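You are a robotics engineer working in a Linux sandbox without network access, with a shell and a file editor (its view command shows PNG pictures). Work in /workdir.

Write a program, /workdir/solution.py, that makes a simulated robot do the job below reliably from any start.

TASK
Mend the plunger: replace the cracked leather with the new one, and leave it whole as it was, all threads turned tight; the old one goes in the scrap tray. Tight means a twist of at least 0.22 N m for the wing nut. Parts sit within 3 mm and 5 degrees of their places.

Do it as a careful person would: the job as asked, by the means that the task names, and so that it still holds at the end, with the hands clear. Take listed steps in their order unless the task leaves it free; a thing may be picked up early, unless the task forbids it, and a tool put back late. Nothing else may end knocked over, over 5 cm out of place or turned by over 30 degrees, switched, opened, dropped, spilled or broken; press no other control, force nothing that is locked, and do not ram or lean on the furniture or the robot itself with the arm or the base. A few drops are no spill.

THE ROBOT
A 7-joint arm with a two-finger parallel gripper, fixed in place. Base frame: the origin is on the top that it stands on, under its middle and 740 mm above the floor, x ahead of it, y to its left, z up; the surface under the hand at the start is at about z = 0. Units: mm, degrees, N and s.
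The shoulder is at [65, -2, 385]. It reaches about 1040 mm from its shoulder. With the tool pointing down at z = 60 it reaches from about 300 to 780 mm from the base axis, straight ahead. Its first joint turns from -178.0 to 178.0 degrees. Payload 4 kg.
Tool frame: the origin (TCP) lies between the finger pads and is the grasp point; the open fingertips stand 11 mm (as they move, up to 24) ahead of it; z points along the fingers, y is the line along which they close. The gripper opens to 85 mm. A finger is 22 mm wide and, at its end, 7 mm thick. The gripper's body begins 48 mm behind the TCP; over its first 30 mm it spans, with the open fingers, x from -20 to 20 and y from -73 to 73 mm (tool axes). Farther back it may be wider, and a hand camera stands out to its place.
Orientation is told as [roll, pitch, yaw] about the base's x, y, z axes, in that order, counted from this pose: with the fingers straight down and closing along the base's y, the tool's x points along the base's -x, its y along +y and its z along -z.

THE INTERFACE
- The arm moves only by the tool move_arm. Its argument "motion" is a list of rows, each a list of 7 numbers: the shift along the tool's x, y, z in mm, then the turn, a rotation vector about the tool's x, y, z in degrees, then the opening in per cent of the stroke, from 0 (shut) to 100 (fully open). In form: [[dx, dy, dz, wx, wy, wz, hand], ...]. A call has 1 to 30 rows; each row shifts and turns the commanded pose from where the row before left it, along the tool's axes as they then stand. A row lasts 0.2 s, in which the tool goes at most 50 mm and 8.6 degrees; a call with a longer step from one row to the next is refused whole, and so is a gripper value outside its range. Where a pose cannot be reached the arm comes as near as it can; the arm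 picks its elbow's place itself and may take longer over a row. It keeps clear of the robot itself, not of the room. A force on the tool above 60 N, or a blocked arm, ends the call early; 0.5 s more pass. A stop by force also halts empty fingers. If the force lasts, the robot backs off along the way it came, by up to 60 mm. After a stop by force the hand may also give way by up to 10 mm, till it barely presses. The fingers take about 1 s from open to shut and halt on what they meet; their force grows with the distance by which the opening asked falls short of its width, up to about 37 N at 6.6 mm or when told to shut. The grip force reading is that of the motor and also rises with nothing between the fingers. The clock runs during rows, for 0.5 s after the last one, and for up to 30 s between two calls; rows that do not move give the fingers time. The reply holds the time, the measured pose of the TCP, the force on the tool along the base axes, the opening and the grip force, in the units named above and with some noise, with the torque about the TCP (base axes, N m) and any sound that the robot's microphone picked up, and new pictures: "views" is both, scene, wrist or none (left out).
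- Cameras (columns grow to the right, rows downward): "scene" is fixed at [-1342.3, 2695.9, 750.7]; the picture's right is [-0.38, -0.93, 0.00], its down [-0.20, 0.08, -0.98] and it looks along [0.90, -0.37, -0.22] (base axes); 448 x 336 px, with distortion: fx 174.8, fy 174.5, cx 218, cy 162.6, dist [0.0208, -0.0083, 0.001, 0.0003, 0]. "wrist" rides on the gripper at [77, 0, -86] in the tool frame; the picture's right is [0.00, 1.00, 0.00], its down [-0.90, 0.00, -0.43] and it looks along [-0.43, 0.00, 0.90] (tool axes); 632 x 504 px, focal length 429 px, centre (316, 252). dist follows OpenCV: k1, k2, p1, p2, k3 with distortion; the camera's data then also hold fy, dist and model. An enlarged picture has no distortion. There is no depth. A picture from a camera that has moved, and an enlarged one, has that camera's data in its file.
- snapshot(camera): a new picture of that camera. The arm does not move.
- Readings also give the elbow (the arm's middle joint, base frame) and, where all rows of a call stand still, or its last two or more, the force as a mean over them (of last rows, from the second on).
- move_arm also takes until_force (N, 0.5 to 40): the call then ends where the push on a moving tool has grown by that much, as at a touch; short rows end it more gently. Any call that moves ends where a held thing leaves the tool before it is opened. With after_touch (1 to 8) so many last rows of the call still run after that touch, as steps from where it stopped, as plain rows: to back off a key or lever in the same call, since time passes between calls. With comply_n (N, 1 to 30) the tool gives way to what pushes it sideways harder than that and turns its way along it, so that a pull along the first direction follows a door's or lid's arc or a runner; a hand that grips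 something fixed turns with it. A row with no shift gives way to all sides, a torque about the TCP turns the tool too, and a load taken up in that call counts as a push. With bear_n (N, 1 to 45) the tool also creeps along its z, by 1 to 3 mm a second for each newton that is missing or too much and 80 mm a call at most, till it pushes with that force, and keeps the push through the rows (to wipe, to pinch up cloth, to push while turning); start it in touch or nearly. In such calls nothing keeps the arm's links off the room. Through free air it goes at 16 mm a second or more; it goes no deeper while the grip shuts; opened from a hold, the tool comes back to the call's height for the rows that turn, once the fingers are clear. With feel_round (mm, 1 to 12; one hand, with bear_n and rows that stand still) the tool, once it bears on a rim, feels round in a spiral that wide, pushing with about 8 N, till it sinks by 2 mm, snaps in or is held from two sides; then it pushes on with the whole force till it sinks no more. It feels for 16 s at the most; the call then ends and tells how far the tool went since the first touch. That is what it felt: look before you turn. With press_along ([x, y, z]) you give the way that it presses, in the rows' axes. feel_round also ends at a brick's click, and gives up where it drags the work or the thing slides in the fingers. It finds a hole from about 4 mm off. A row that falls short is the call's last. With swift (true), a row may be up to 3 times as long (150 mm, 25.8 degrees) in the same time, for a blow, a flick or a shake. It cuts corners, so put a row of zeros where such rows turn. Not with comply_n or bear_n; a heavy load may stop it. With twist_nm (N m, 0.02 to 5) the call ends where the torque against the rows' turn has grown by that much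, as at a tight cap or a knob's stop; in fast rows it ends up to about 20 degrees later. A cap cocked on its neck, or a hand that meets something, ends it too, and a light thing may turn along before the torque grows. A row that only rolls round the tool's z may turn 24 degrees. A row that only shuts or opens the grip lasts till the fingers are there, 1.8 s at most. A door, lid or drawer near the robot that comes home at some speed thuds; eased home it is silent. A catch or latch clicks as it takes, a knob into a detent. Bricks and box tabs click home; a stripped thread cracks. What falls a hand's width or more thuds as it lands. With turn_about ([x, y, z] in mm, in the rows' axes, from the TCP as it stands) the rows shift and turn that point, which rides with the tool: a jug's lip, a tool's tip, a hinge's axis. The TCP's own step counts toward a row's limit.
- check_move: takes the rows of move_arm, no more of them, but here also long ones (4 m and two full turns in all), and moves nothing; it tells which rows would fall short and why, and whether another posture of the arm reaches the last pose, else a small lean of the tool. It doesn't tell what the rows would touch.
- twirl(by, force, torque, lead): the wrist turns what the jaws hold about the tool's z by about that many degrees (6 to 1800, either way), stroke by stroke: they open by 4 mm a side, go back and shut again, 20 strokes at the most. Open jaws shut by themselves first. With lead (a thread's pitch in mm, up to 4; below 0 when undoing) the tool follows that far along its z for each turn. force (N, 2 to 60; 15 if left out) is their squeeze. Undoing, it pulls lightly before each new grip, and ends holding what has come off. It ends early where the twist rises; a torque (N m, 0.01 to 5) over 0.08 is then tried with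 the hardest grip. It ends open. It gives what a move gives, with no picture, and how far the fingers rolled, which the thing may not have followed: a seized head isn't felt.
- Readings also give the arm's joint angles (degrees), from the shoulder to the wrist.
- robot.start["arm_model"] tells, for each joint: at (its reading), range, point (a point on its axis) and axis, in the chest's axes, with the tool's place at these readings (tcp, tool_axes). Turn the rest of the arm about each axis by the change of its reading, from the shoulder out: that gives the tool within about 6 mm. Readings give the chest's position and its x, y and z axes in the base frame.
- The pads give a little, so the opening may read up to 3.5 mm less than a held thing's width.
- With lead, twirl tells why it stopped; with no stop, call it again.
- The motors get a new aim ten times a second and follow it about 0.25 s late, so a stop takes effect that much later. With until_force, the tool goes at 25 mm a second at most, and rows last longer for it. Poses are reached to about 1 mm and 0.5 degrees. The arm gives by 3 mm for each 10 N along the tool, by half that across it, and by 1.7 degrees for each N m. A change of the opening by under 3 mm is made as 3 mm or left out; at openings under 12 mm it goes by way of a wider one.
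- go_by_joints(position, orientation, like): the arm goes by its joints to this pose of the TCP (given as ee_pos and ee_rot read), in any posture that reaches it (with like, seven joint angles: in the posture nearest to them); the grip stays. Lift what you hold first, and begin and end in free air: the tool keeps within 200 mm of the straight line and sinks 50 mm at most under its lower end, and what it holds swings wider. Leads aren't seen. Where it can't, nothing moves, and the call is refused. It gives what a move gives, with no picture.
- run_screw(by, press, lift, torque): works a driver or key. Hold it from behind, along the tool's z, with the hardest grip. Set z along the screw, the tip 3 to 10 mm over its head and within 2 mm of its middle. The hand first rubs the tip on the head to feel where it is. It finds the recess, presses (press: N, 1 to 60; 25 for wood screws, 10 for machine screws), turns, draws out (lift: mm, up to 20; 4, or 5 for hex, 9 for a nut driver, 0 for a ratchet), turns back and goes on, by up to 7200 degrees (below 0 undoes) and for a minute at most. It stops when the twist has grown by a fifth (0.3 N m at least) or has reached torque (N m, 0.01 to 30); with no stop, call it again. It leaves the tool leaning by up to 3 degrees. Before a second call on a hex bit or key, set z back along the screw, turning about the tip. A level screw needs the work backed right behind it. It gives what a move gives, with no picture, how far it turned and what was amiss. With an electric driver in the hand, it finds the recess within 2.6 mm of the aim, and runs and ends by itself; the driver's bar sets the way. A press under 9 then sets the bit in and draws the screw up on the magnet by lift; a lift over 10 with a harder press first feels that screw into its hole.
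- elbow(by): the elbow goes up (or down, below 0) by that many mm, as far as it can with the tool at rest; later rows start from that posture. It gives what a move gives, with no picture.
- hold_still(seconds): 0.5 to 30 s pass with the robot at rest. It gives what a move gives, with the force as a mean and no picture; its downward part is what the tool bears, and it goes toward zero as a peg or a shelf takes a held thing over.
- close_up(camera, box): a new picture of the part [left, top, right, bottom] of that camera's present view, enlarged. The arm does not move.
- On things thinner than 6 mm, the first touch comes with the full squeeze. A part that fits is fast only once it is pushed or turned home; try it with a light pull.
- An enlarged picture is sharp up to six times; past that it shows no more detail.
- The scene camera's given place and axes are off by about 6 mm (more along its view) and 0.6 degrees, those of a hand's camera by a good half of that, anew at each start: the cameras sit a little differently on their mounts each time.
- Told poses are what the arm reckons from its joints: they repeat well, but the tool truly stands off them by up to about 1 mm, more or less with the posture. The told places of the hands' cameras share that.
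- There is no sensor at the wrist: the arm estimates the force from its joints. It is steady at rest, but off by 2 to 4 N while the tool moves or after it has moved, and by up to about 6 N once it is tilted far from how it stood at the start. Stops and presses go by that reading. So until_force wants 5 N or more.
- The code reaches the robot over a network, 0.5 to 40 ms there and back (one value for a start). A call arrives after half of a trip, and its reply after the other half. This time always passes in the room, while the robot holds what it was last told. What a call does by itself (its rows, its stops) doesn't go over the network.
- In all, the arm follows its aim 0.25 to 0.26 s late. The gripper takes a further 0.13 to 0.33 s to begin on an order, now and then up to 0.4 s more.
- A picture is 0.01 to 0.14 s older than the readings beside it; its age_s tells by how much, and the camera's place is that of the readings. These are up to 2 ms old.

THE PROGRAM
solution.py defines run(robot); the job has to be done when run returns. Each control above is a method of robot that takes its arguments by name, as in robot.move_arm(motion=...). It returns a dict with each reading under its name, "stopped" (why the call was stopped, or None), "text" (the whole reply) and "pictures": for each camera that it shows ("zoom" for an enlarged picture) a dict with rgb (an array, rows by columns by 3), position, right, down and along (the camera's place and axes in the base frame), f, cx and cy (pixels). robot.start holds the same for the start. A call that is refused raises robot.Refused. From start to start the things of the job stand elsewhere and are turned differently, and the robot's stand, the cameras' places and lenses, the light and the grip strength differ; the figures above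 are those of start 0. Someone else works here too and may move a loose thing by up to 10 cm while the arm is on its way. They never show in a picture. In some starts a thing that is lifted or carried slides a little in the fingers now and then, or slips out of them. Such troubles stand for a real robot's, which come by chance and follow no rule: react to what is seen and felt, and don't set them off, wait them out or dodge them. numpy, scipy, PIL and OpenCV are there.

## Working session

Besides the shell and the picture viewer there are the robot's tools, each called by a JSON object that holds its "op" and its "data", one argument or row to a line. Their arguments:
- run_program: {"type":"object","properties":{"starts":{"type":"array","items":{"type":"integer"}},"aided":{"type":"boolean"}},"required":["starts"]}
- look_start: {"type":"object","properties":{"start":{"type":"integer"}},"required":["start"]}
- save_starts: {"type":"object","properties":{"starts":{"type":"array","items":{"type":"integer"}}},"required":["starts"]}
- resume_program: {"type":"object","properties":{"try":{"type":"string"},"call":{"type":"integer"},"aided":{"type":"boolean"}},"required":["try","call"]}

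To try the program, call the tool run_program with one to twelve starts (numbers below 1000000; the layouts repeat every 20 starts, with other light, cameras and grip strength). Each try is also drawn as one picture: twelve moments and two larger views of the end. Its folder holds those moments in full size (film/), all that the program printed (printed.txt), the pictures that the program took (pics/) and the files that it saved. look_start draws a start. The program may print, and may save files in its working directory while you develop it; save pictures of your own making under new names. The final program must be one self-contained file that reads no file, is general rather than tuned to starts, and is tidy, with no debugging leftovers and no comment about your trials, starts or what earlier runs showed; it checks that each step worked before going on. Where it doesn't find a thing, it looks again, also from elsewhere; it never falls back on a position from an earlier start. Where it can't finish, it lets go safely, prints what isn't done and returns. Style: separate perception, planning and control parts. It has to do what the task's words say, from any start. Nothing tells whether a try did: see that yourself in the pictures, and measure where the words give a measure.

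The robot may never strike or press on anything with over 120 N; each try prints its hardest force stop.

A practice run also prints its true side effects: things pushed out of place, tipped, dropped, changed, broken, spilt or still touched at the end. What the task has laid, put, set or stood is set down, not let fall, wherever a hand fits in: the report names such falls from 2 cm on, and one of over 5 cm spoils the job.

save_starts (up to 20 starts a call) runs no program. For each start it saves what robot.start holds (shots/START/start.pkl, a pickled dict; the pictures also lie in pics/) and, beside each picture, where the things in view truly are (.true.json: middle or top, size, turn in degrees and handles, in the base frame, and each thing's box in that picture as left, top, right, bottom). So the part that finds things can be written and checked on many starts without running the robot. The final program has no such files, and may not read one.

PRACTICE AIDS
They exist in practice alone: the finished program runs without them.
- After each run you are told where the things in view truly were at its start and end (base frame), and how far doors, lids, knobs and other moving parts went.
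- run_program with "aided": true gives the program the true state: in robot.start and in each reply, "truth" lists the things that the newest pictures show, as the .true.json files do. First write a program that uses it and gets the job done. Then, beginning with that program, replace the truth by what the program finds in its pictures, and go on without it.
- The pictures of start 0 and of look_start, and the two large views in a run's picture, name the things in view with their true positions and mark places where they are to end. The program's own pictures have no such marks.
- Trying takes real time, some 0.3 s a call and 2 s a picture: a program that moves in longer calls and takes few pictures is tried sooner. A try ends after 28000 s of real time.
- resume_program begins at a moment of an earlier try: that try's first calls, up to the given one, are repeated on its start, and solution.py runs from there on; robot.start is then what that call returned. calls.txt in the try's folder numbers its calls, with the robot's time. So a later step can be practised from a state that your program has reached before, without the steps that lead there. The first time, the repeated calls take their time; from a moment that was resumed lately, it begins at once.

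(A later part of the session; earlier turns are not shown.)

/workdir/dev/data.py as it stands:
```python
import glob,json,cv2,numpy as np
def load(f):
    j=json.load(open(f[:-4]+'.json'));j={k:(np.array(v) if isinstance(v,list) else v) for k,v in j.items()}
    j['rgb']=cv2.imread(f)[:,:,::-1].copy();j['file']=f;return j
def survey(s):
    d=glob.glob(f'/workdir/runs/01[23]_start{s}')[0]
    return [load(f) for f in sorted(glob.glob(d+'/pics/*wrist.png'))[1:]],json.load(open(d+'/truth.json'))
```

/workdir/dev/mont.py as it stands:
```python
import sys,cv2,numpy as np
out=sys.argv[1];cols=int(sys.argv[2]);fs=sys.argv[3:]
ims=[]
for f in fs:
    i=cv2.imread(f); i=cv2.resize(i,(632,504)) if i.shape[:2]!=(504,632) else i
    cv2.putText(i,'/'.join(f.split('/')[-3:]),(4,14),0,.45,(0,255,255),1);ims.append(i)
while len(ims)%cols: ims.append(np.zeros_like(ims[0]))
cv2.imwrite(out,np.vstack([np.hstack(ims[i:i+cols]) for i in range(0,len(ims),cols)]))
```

View /workdir/dev/m.png

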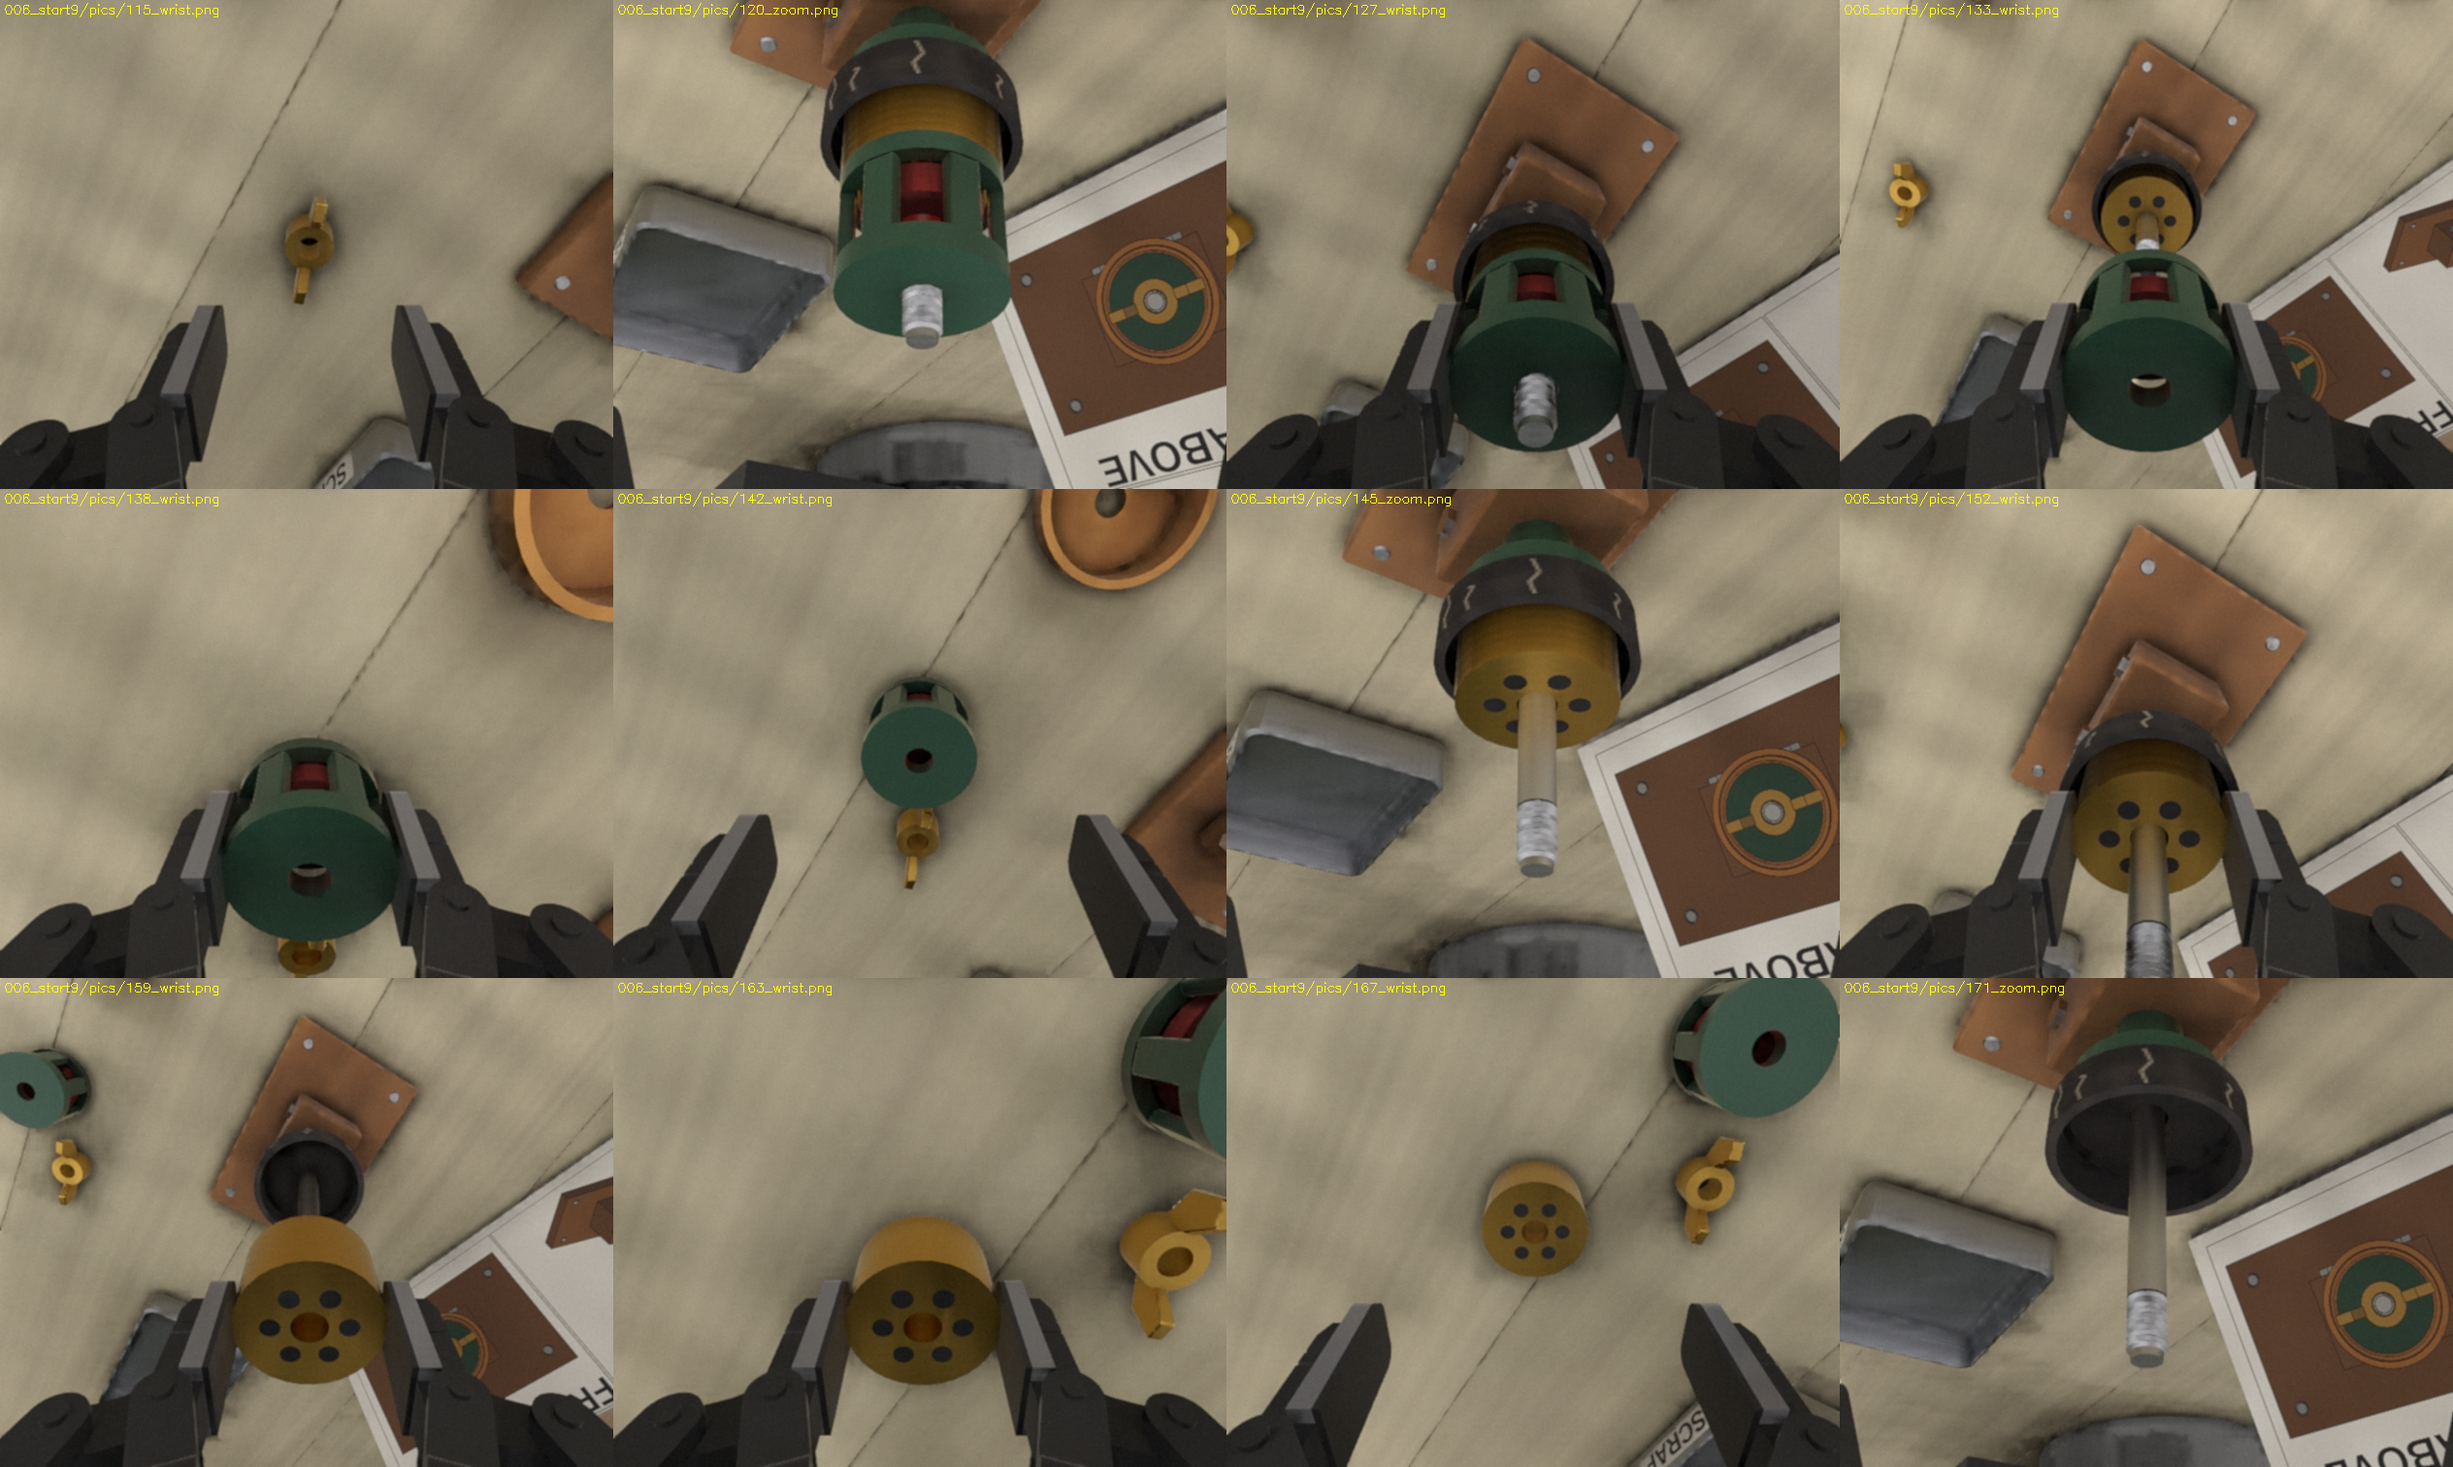

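```bash
cd /workdir; python3 dev/mont.py dev/m.png 4 runs/007_start9/pics/{175_wrist,180_wrist,182_wrist,190_wrist,194_wrist,196_wrist,198_wrist,202_wrist,207_wrist,210_wrist,218_zoom,220_wrist}.png;  python3 dev/mont.py dev/m0.png 4 runs/003_start9/pics/{004_zoom,005_zoom,006_zoom,011_zoom,014_zoom,018_zoom,023_zoom}.png runs/006_start9/pics/{104,106,111}_wrist.png runs/008_start9/pics/{304_zoom,320_wrist}.png
```

```text
(no output)
```

View /workdir/dev/m.png

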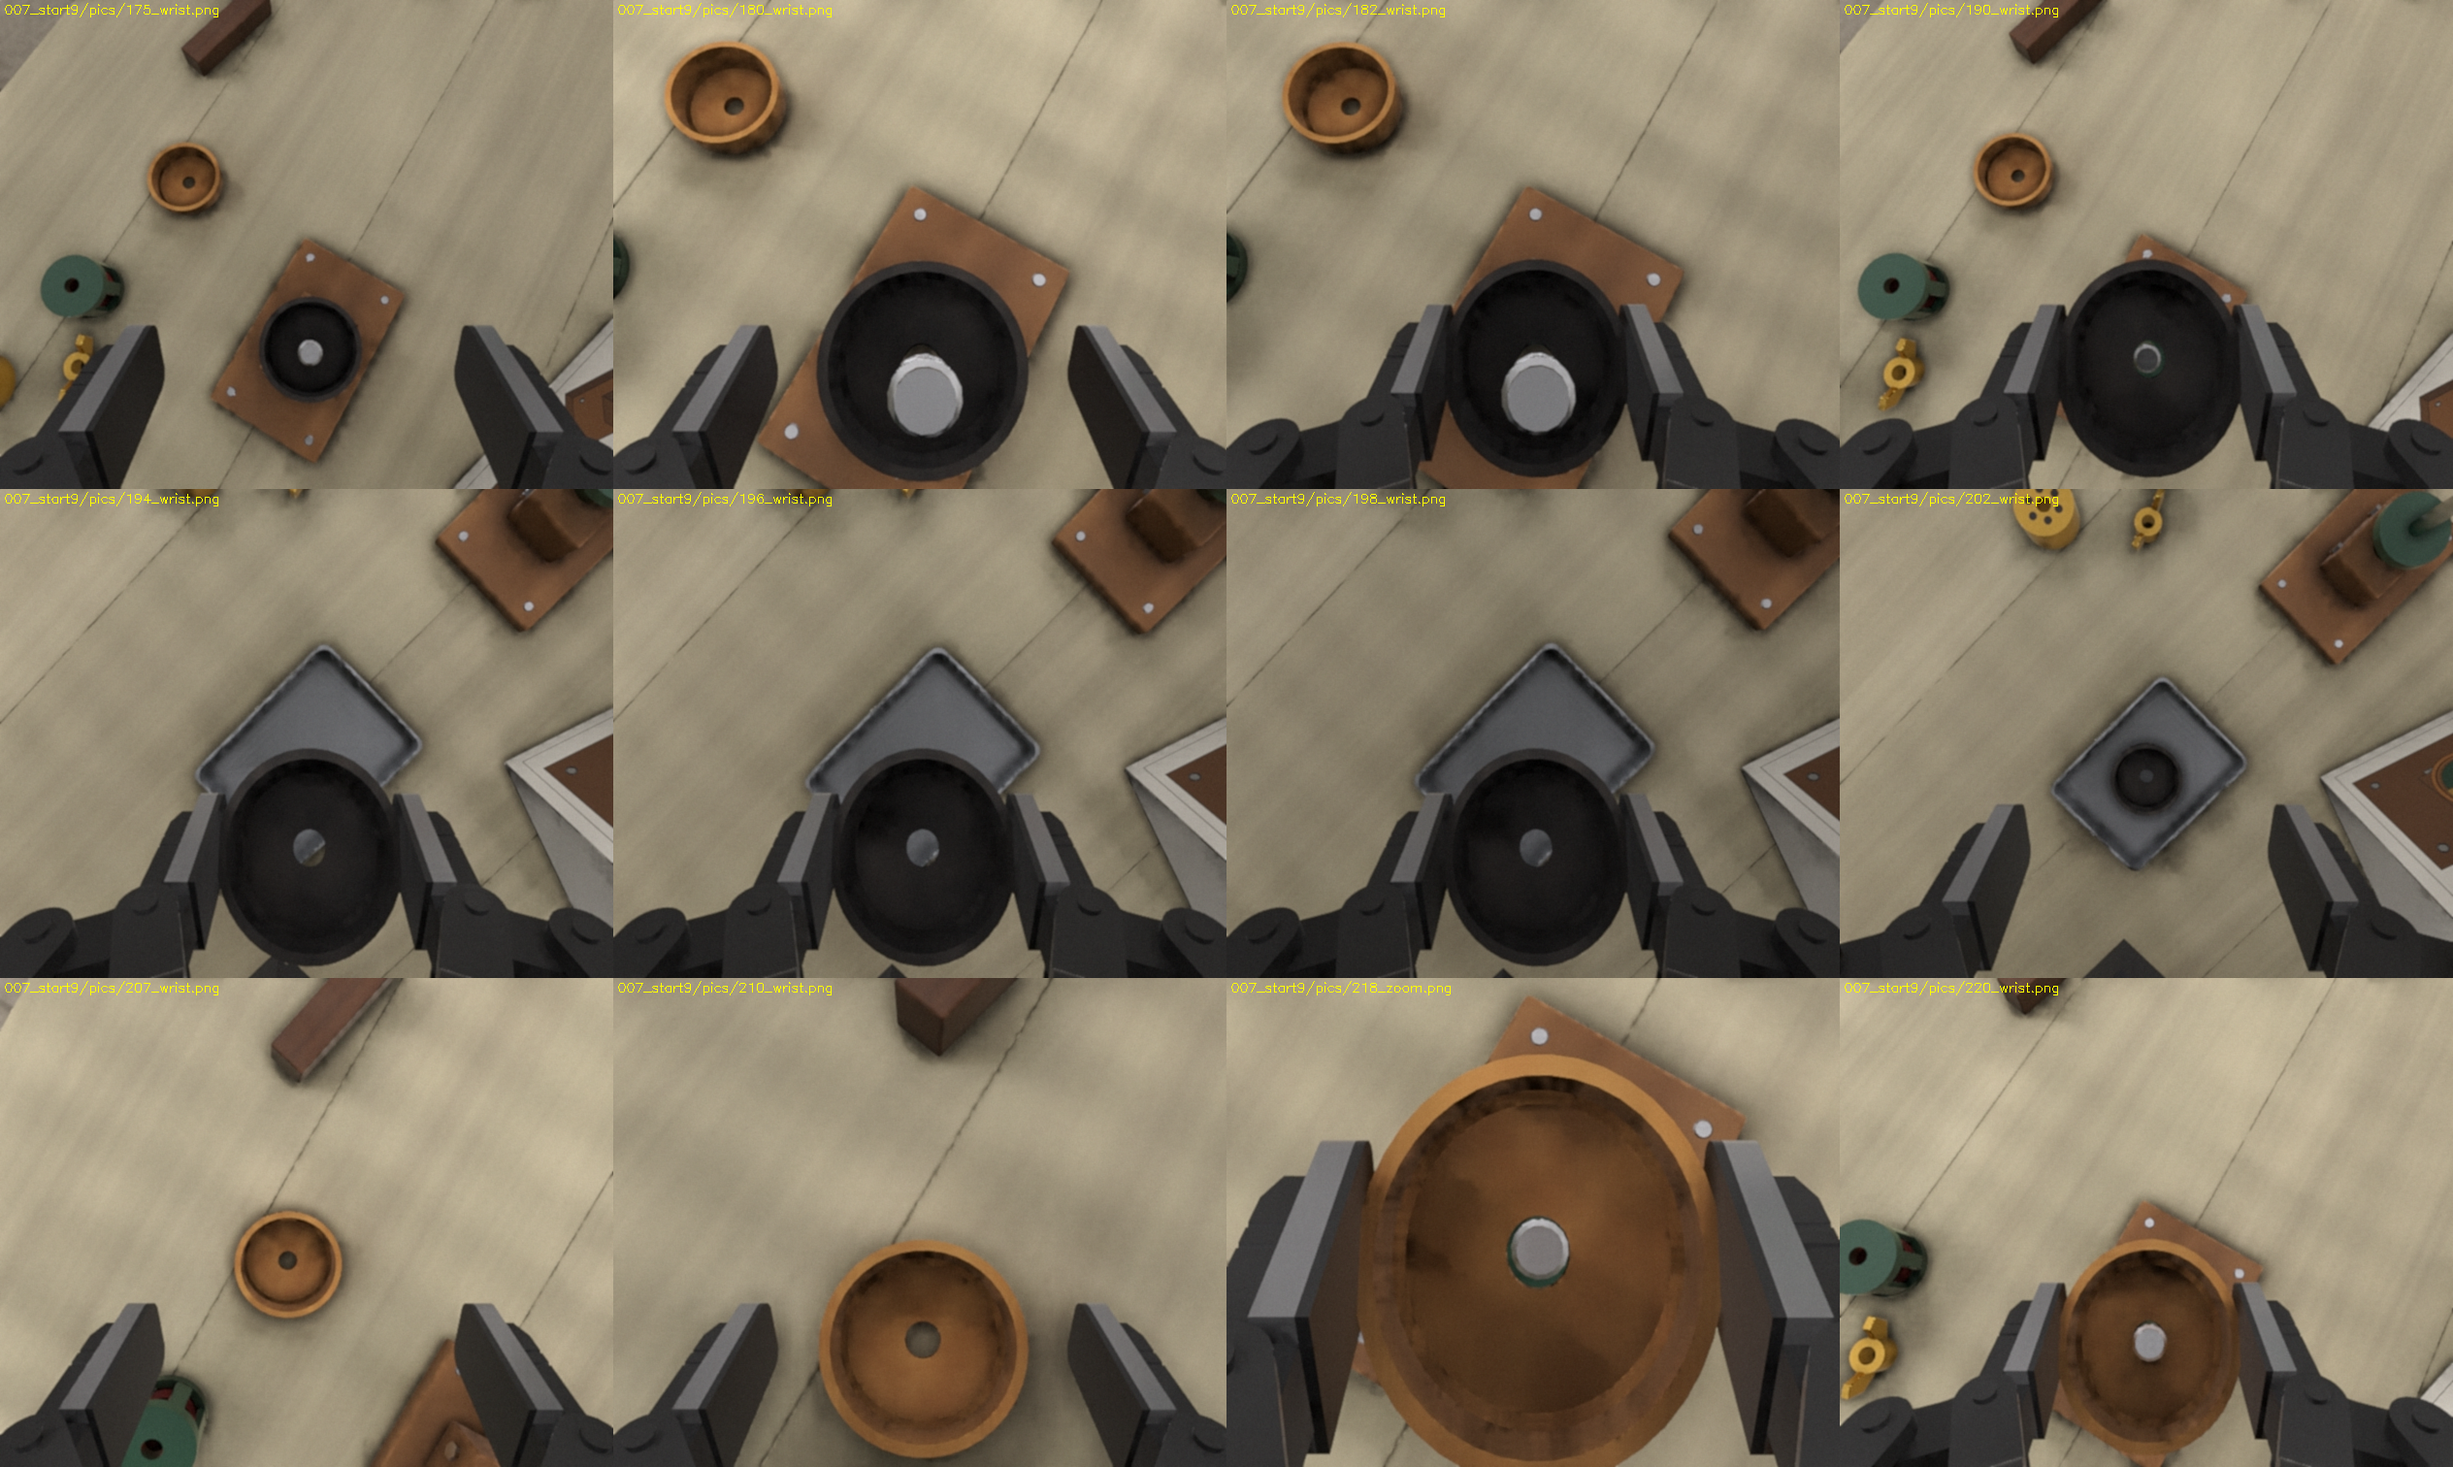

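View /workdir/dev/m0.png

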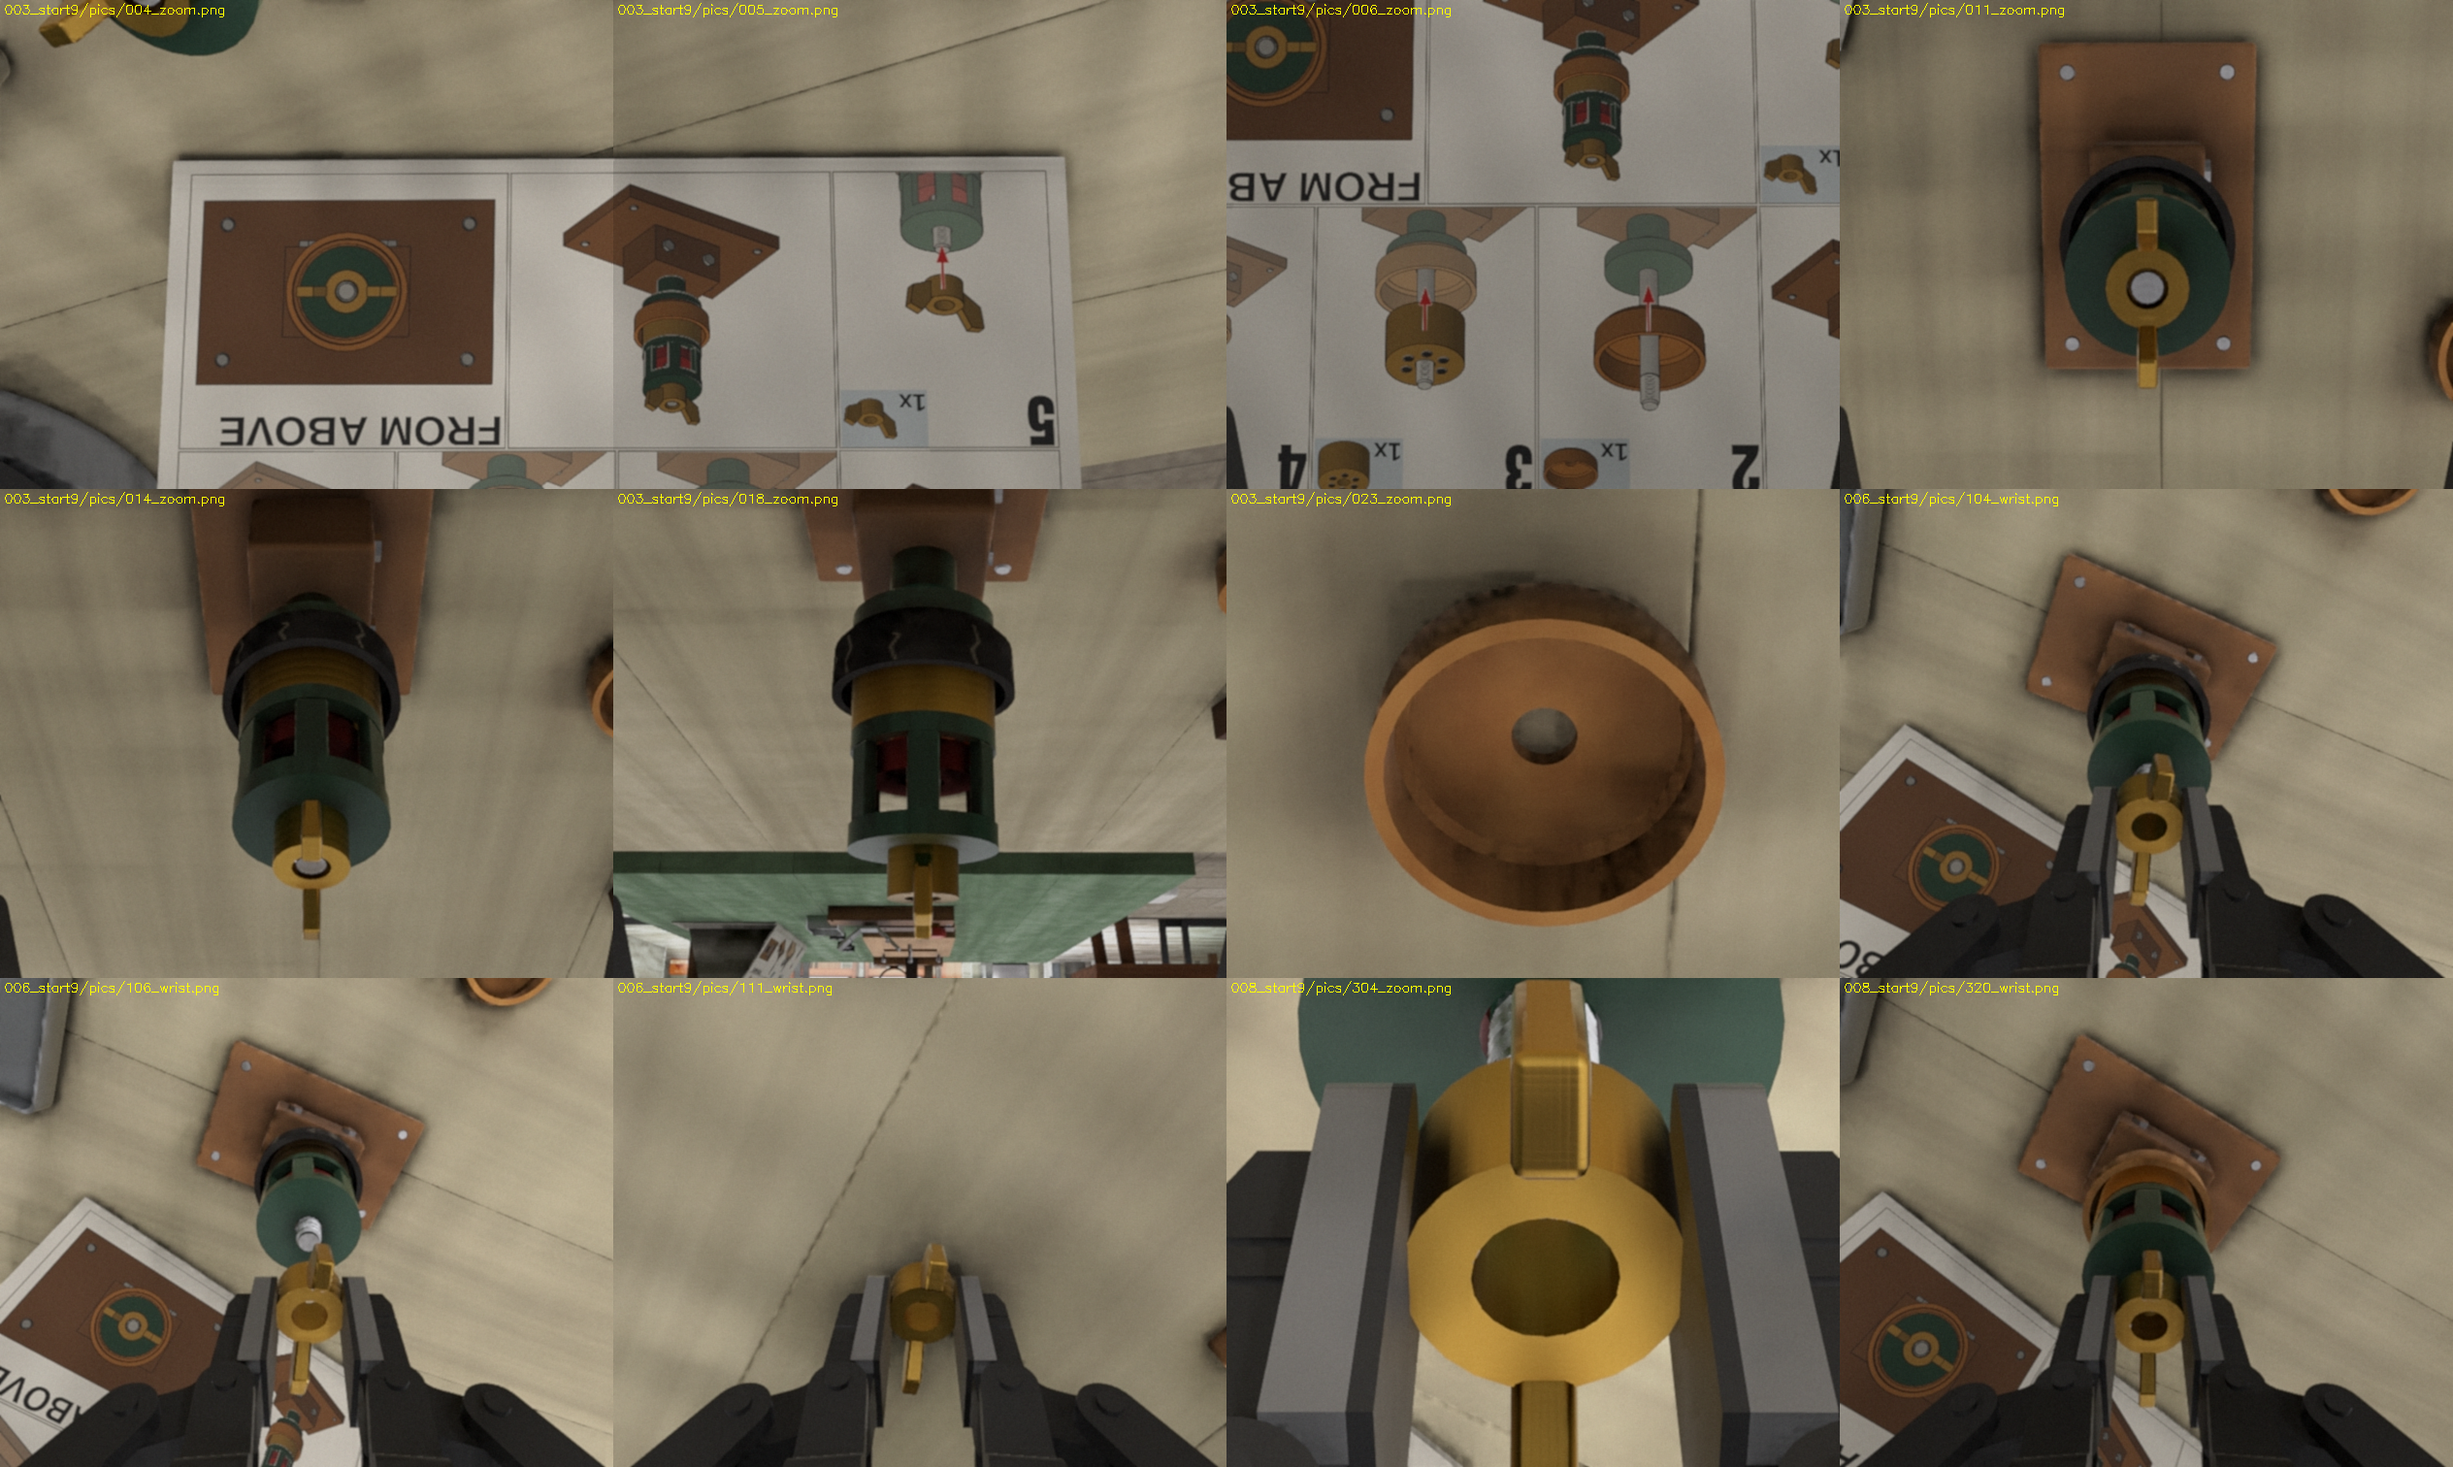

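```bash
cd /workdir; cat > dev/t1.py <<'E'
import sys;sys.path.insert(0,'dev')
from data import *
ims=[]
for s in range(20):
    P,T=survey(s); i=P[int(sys.argv[1])]['rgb'][:,:,::-1].copy(); i=cv2.resize(i,(474,378),interpolation=cv2.INTER_AREA); cv2.putText(i,str(s),(4,16),0,.6,(0,255,255),2); ims.append(i)
cv2.imwrite('dev/m.png',np.vstack([np.hstack(ims[i:i+5]) for i in range(0,20,5)]))
E
python3 dev/t1.py 1; cat runs/012_start9/pics/016_wrist.json; cat runs/007_start9/pics/218_zoom.json
```

```text
{"position": [516.2, 319.5, 357.5], "right": [0.5279, -0.8493, 0.0002], "down": [-0.7662, -0.4761, 0.4315], "along": [-0.3664, -0.228, -0.9021], "f": 429.3, "cx": 316.0, "cy": 252.0, "age_s": 0.017}{"position": [454.1, 281.7, 306.0], "right": [0.5005, -0.8657, -0.0034], "down": [-0.8454, -0.4879, -0.2176], "along": [0.1867, 0.1117, -0.9761], "f": 858.6, "cx": 316.0, "cy": 44.0, "age_s": 0.031}
```

View /workdir/dev/m.png

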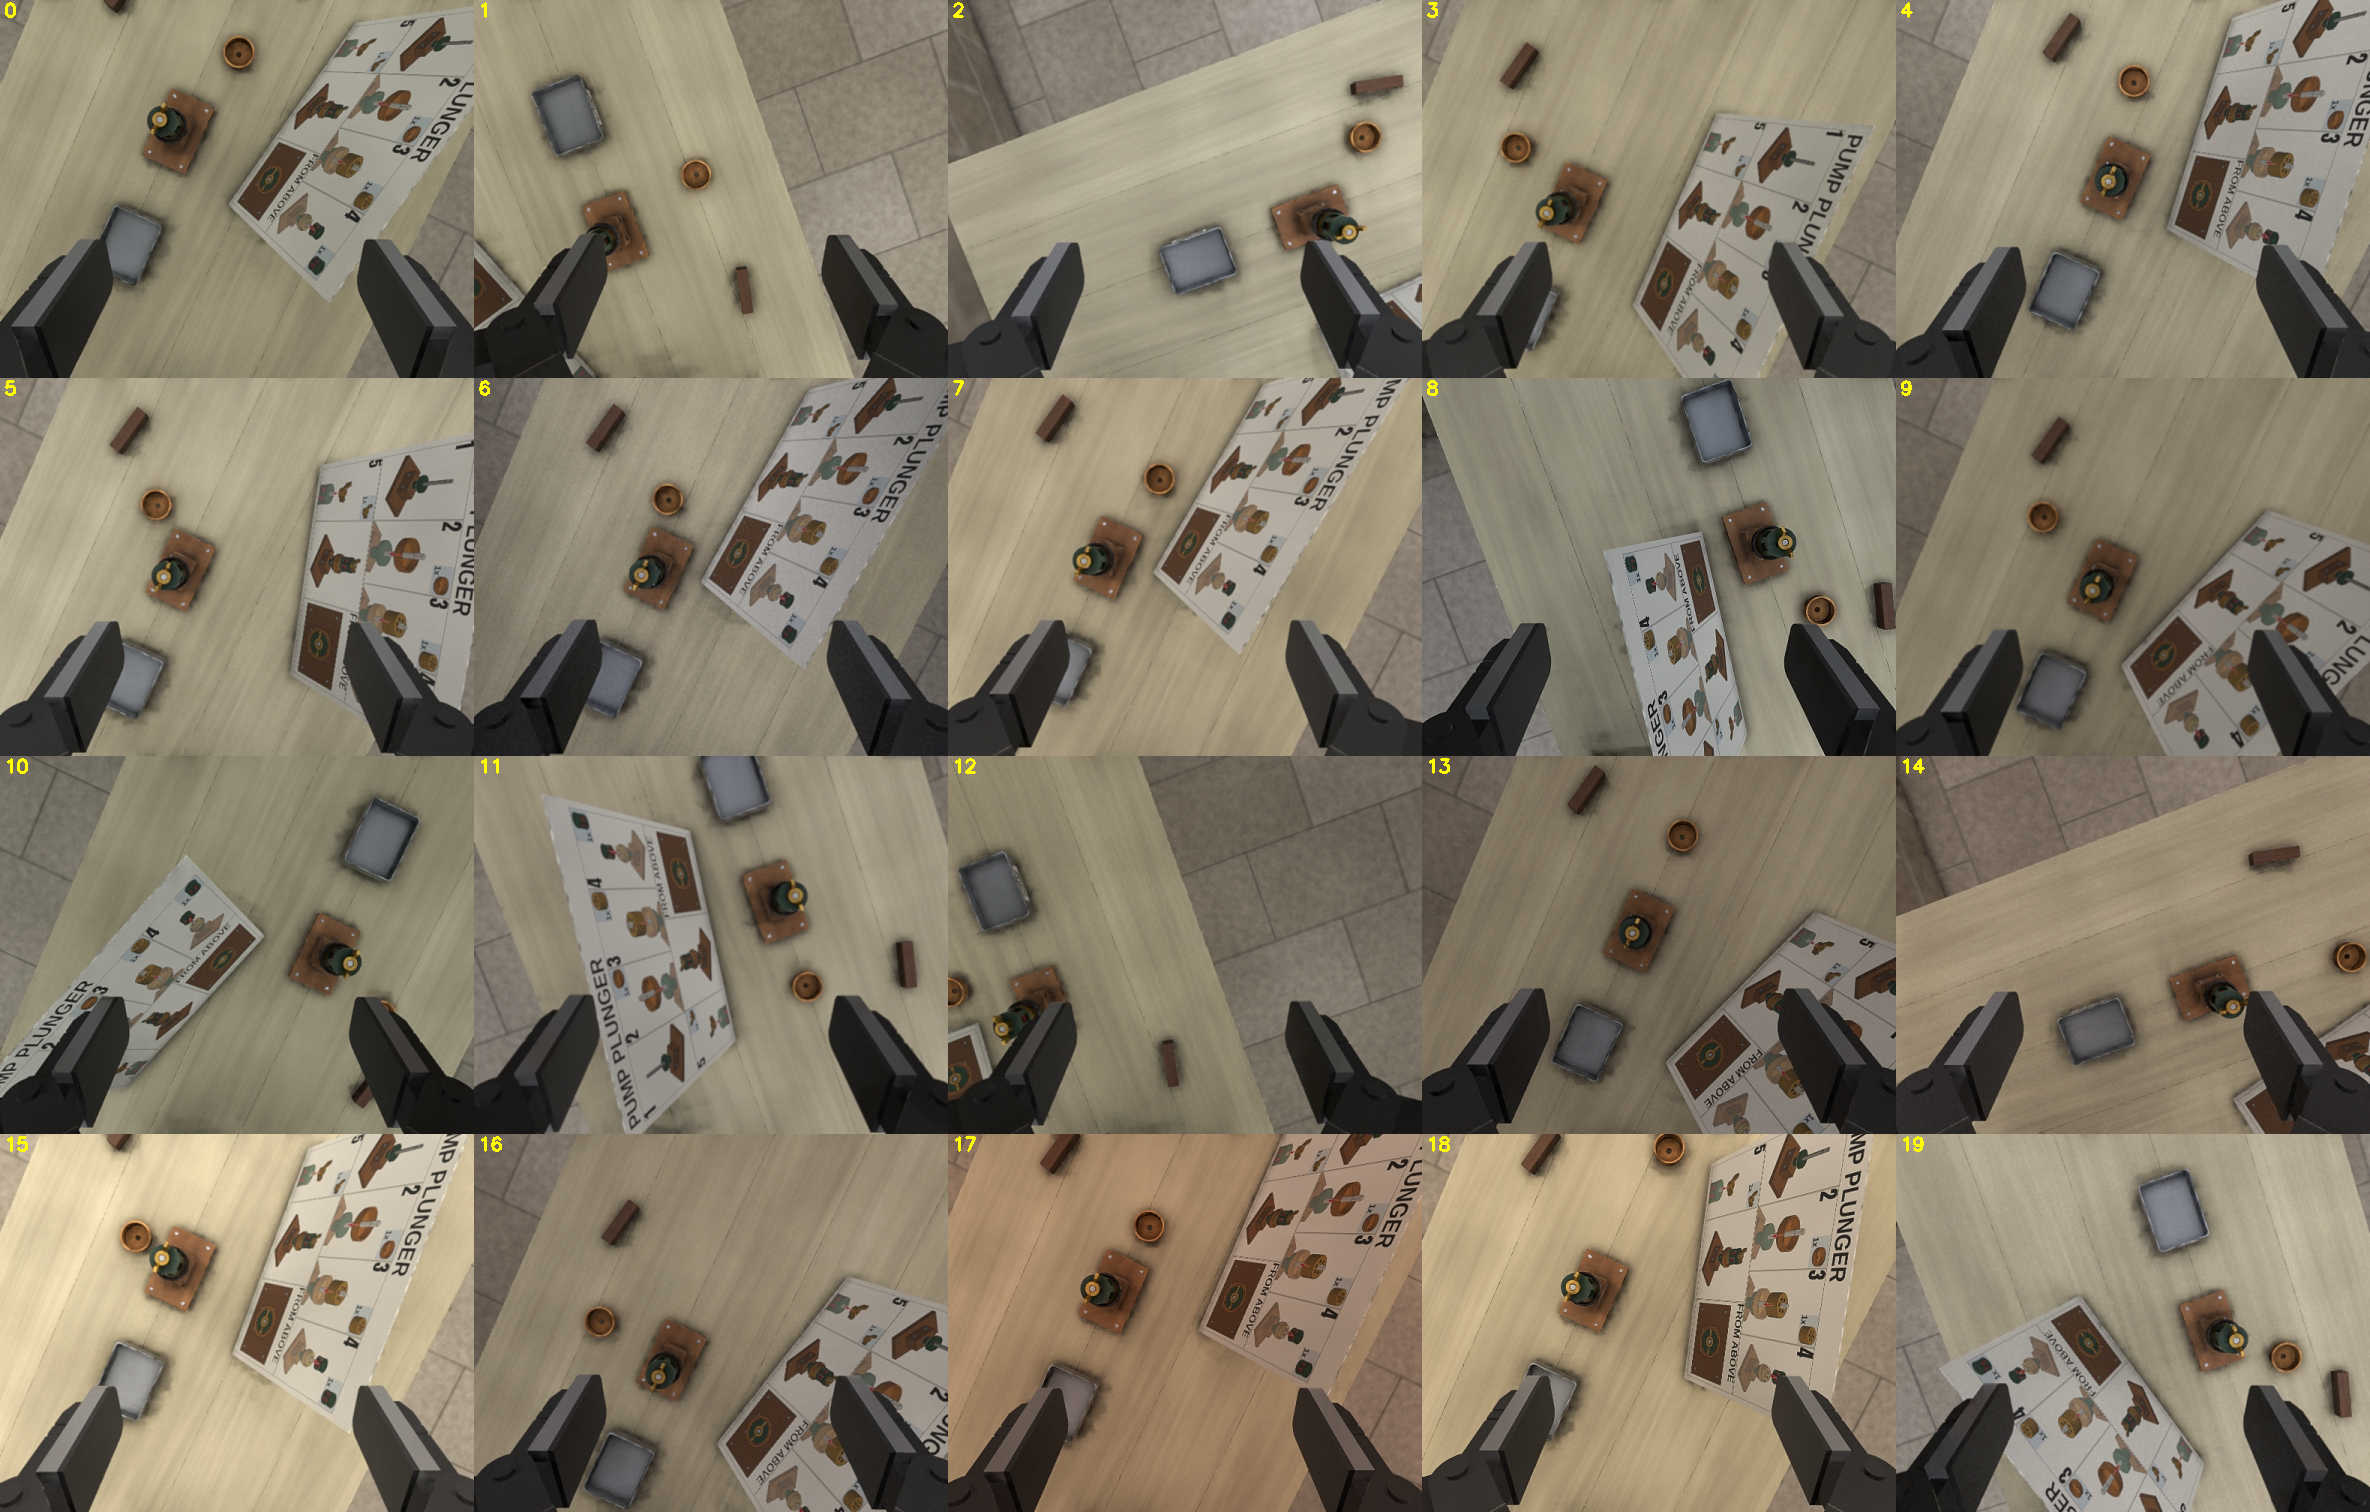

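```bash
cd /workdir; cat > dev/t2.py <<'E'
import sys;sys.path.insert(0,'dev')
from data import *
def proj(p,X):
    d=np.atleast_2d(X)-p['position']; z=d@p['along']; return np.c_[p['cx']+p['f']*(d@p['right'])/z,p['cy']+p['f']*(d@p['down'])/z]
def feat(rgb):
    l=np.log(cv2.GaussianBlur(rgb.astype(np.float32),(0,0),1)+4)
    return np.dstack([l[...,0]-l[...,1],l[...,2]-l[...,1],l.mean(2)])
def ring(c,r,z,n=24):
    t=np.linspace(0,2*np.pi,n,endpoint=False);return np.c_[c[0]+r*np.cos(t),c[1]+r*np.sin(t),np.full(n,z)]
np.set_printoptions(precision=2,suppress=True,linewidth=200)
for s in range(20):
    P,T=survey(s)
    out={}
    tabs=[]
    for p in P:
        F=feat(p['rgb'])
        pl=np.array(T['wing nut']['centre'])
        def samp(X):
            uv=proj(p,X).round().astype(int); ok=(uv[:,0]>=0)&(uv[:,0]<632)&(uv[:,1]>=0)&(uv[:,1]<504)&~((uv[:,1]>320)&(abs(uv[:,0]-316)>135))
            return F[uv[ok,1],uv[ok,0]]
        t=samp(ring(pl,110,0,60))
        if len(t)<25: continue
        t=np.median(t,0);tabs.append(t)
        y=np.radians(T['wing nut']['yaw']);e=np.array([np.cos(y),np.sin(y),0]);n=np.array([-e[1],e[0],0]);o=pl*[1,1,0]
        for k,X in dict(cage=ring(pl,17,143),nut=ring(pl,8,158),leath=ring(T['new leather']['centre'],15,4),tray=ring(T['scrap tray']['centre'],25,4),plate=np.array([o+a*e*48+b*n*22+[0,0,10] for a in(-1,1) for b in (-1,0,1)])).items():
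            v=samp(X)
            if len(v)>4: out.setdefault(k,[]).append(np.median(v,0)-t)
    tabs=np.array(tabs)
    print(s,'tab',tabs.mean(0),tabs.std(0),*[f'{k} {np.median(v,0)}' for k,v in out.items()])
E
python3 dev/t2.py
```

```text
0 tab [ 0.05 -0.2   4.96] [0.   0.   0.04] cage [-0.27  0.02 -1.1 ] nut [ 0.12 -0.42 -0.5 ] leath [ 0.32 -0.34 -0.76] tray [-0.09  0.21 -0.26] plate [ 0.26 -0.15 -0.64]
1 tab [ 0.05 -0.19  5.01] [0.   0.   0.03] cage [-0.25  0.02 -1.07] nut [ 0.17 -0.44 -0.5 ] leath [ 0.33 -0.33 -0.65] tray [-0.07  0.2  -0.18] plate [ 0.27 -0.17 -0.58]
2 tab [ 0.04 -0.14  5.1 ] [0.   0.   0.03] cage [-0.26  0.01 -1.04] nut [ 0.16 -0.48 -0.41] leath [ 0.33 -0.33 -0.65] tray [-0.08  0.19 -0.28] plate [ 0.27 -0.17 -0.62]
3 tab [ 0.07 -0.2   4.94] [0.   0.   0.05] cage [-0.26 -0.   -1.03] nut [ 0.17 -0.51 -0.31] leath [ 0.33 -0.33 -0.66] tray [-0.08  0.2  -0.23] plate [ 0.28 -0.16 -0.62]
4 tab [ 0.05 -0.17  5.01] [0.   0.   0.04] cage [-0.27  0.02 -1.06] nut [ 0.17 -0.47 -0.42] leath [ 0.32 -0.32 -0.68] tray [-0.08  0.21 -0.31] plate [ 0.26 -0.15 -0.64]
5 tab [ 0.06 -0.17  5.03] [0.   0.   0.05] cage [-0.27  0.   -1.04] nut [ 0.17 -0.53 -0.35] leath [ 0.33 -0.33 -0.69] tray [-0.08  0.2  -0.28] plate [ 0.27 -0.16 -0.6 ]
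6 tab [ 0.06 -0.14  4.95] [0.   0.   0.04] cage [-0.26  0.02 -1.02] nut [ 0.17 -0.46 -0.37] leath [ 0.31 -0.32 -0.72] tray [-0.09  0.21 -0.25] plate [ 0.25 -0.14 -0.59]
7 tab [ 0.08 -0.2   5.07] [0.   0.   0.05] cage [-0.22 -0.   -1.  ] nut [ 0.17 -0.46 -0.43] leath [ 0.32 -0.32 -0.79] tray [-0.08  0.21 -0.28] plate [ 0.26 -0.15 -0.63]
8 tab [ 0.02 -0.13  4.92] [0.   0.   0.03] cage [-0.3   0.02 -1.17] nut [ 0.14 -0.42 -0.53] leath [ 0.32 -0.33 -0.7 ] tray [-0.08  0.21 -0.3 ] plate [ 0.26 -0.16 -0.64]
9 tab [ 0.07 -0.19  4.76] [0.   0.   0.05] cage [-0.28  0.01 -1.08] leath [ 0.33 -0.34 -0.8 ] tray [-0.08  0.21 -0.31] nut [ 0.18 -0.53 -0.43] plate [ 0.27 -0.16 -0.66]
10 tab [ 0.04 -0.19  4.91] [0.   0.   0.04] cage [-0.24  0.03 -1.05] nut [ 0.17 -0.49 -0.33] tray [-0.08  0.21 -0.2 ] plate [ 0.27 -0.16 -0.58] leath [ 0.32 -0.32 -0.73]
11 tab [ 0.06 -0.16  4.91] [0.   0.   0.05] cage [-0.27  0.03 -1.06] nut [ 0.14 -0.42 -0.49] leath [ 0.33 -0.33 -0.78] tray [-0.08  0.21 -0.25] plate [ 0.27 -0.16 -0.65]
12 tab [ 0.07 -0.2   4.77] [0.   0.   0.04] cage [-0.28 -0.02 -1.  ] nut [ 0.14 -0.4  -0.53] leath [ 0.32 -0.35 -0.71] tray [-0.08  0.21 -0.18] plate [ 0.26 -0.17 -0.6 ]
13 tab [ 0.09 -0.19  4.8 ] [0.   0.   0.05] cage [-0.23  0.01 -1.13] nut [ 0.09 -0.34 -0.61] leath [ 0.32 -0.33 -0.7 ] tray [-0.08  0.21 -0.29] plate [ 0.26 -0.16 -0.65]
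14 tab [ 0.1  -0.19  4.84] [0.   0.   0.04] cage [-0.28  0.02 -1.13] nut [ 0.17 -0.48 -0.42] leath [ 0.33 -0.34 -0.79] tray [-0.09  0.21 -0.27] plate [ 0.27 -0.17 -0.64]
15 tab [ 0.08 -0.22  5.18] [0.   0.   0.02] cage [-0.26  0.   -0.94] nut [ 0.15 -0.48 -0.33] leath [ 0.32 -0.33 -0.76] tray [-0.08  0.2  -0.21] plate [ 0.27 -0.16 -0.58]
16 tab [ 0.09 -0.19  4.88] [0.   0.   0.04] leath [ 0.32 -0.34 -0.79] tray [-0.09  0.21 -0.31] plate [ 0.26 -0.17 -0.64] cage [-0.27  0.01 -1.06] nut [ 0.17 -0.47 -0.51]
17 tab [ 0.21 -0.27  4.86] [0.   0.   0.04] cage [-0.24 -0.04 -0.96] nut [ 0.11 -0.41 -0.61] leath [ 0.33 -0.34 -0.75] tray [-0.08  0.21 -0.29] plate [ 0.27 -0.16 -0.63]
18 tab [ 0.12 -0.25  5.01] [0.   0.   0.05] cage [-0.26  0.   -1.07] nut [ 0.17 -0.47 -0.36] tray [-0.08  0.21 -0.28] plate [ 0.27 -0.16 -0.64] leath [ 0.32 -0.33 -0.77]
19 tab [ 0.06 -0.14  5.06] [0.   0.   0.02] cage [-0.26 -0.   -1.03] nut [ 0.17 -0.53 -0.39] leath [ 0.32 -0.33 -0.71] tray [-0.08  0.2  -0.29] plate [ 0.27 -0.16 -0.58]
```

```bash
cd /workdir; cat > dev/t3.py <<'E'
import sys;sys.path.insert(0,'dev')
from data import *
def feat(rgb):
    l=np.log(cv2.GaussianBlur(rgb.astype(np.float32),(0,0),1)+4)
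    return np.dstack([l[...,0]-l[...,1],l[...,2]-l[...,1],l.mean(2)])
fs=glob.glob('runs/00[3678]_start9/pics/*[tm].png')+glob.glob('runs/012_start9/pics/*wrist.png')
H=np.zeros((900,900,3));N=np.zeros((900,900))
for f in fs:
    if 'scene' in f or '018_' in f or '017_' in f: continue
    p=load(f);F=(feat(p['rgb'])-[.07,-.19,4.76]).reshape(-1,3)
    u=((F[:,0]+.6)*600).astype(int);v=((.5-F[:,1])*600).astype(int);ok=(u>=0)&(u<900)&(v>=0)&(v<900)
    np.add.at(N,(v[ok],u[ok]),1);np.add.at(H,(v[ok],u[ok]),p['rgb'].reshape(-1,3)[ok])
N=cv2.GaussianBlur(N,(0,0),1.5);H=cv2.GaussianBlur(H,(0,0),1.5)
a=np.clip(H/(N[...,None]+1e-9)*1.3,0,255).astype(np.uint8)[:,:,::-1].copy();a[N<.7]=255
b=cv2.applyColorMap(np.clip(np.log1p(N)*32,0,255).astype(np.uint8),cv2.COLORMAP_JET)
for i in (a,b):
    for x in np.arange(-.6,.9,.1): cv2.line(i,(int((x+.6)*600+.5),0),(int((x+.6)*600+.5),900),(200,200,200));cv2.putText(i,'%.1f'%x,(int((x+.6)*600),12),0,.4,(0,0,255))
    for y in np.arange(-1,.5,.1): cv2.line(i,(0,int((.5-y)*600+.5)),(900,int((.5-y)*600+.5)),(200,200,200));cv2.putText(i,'%.1f'%y,(0,int((.5-y)*600)),0,.4,(0,0,255))
cv2.imwrite('dev/m.png',np.hstack([a,b]))
E
python3 dev/t3.py
```

```text
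(no output)
```

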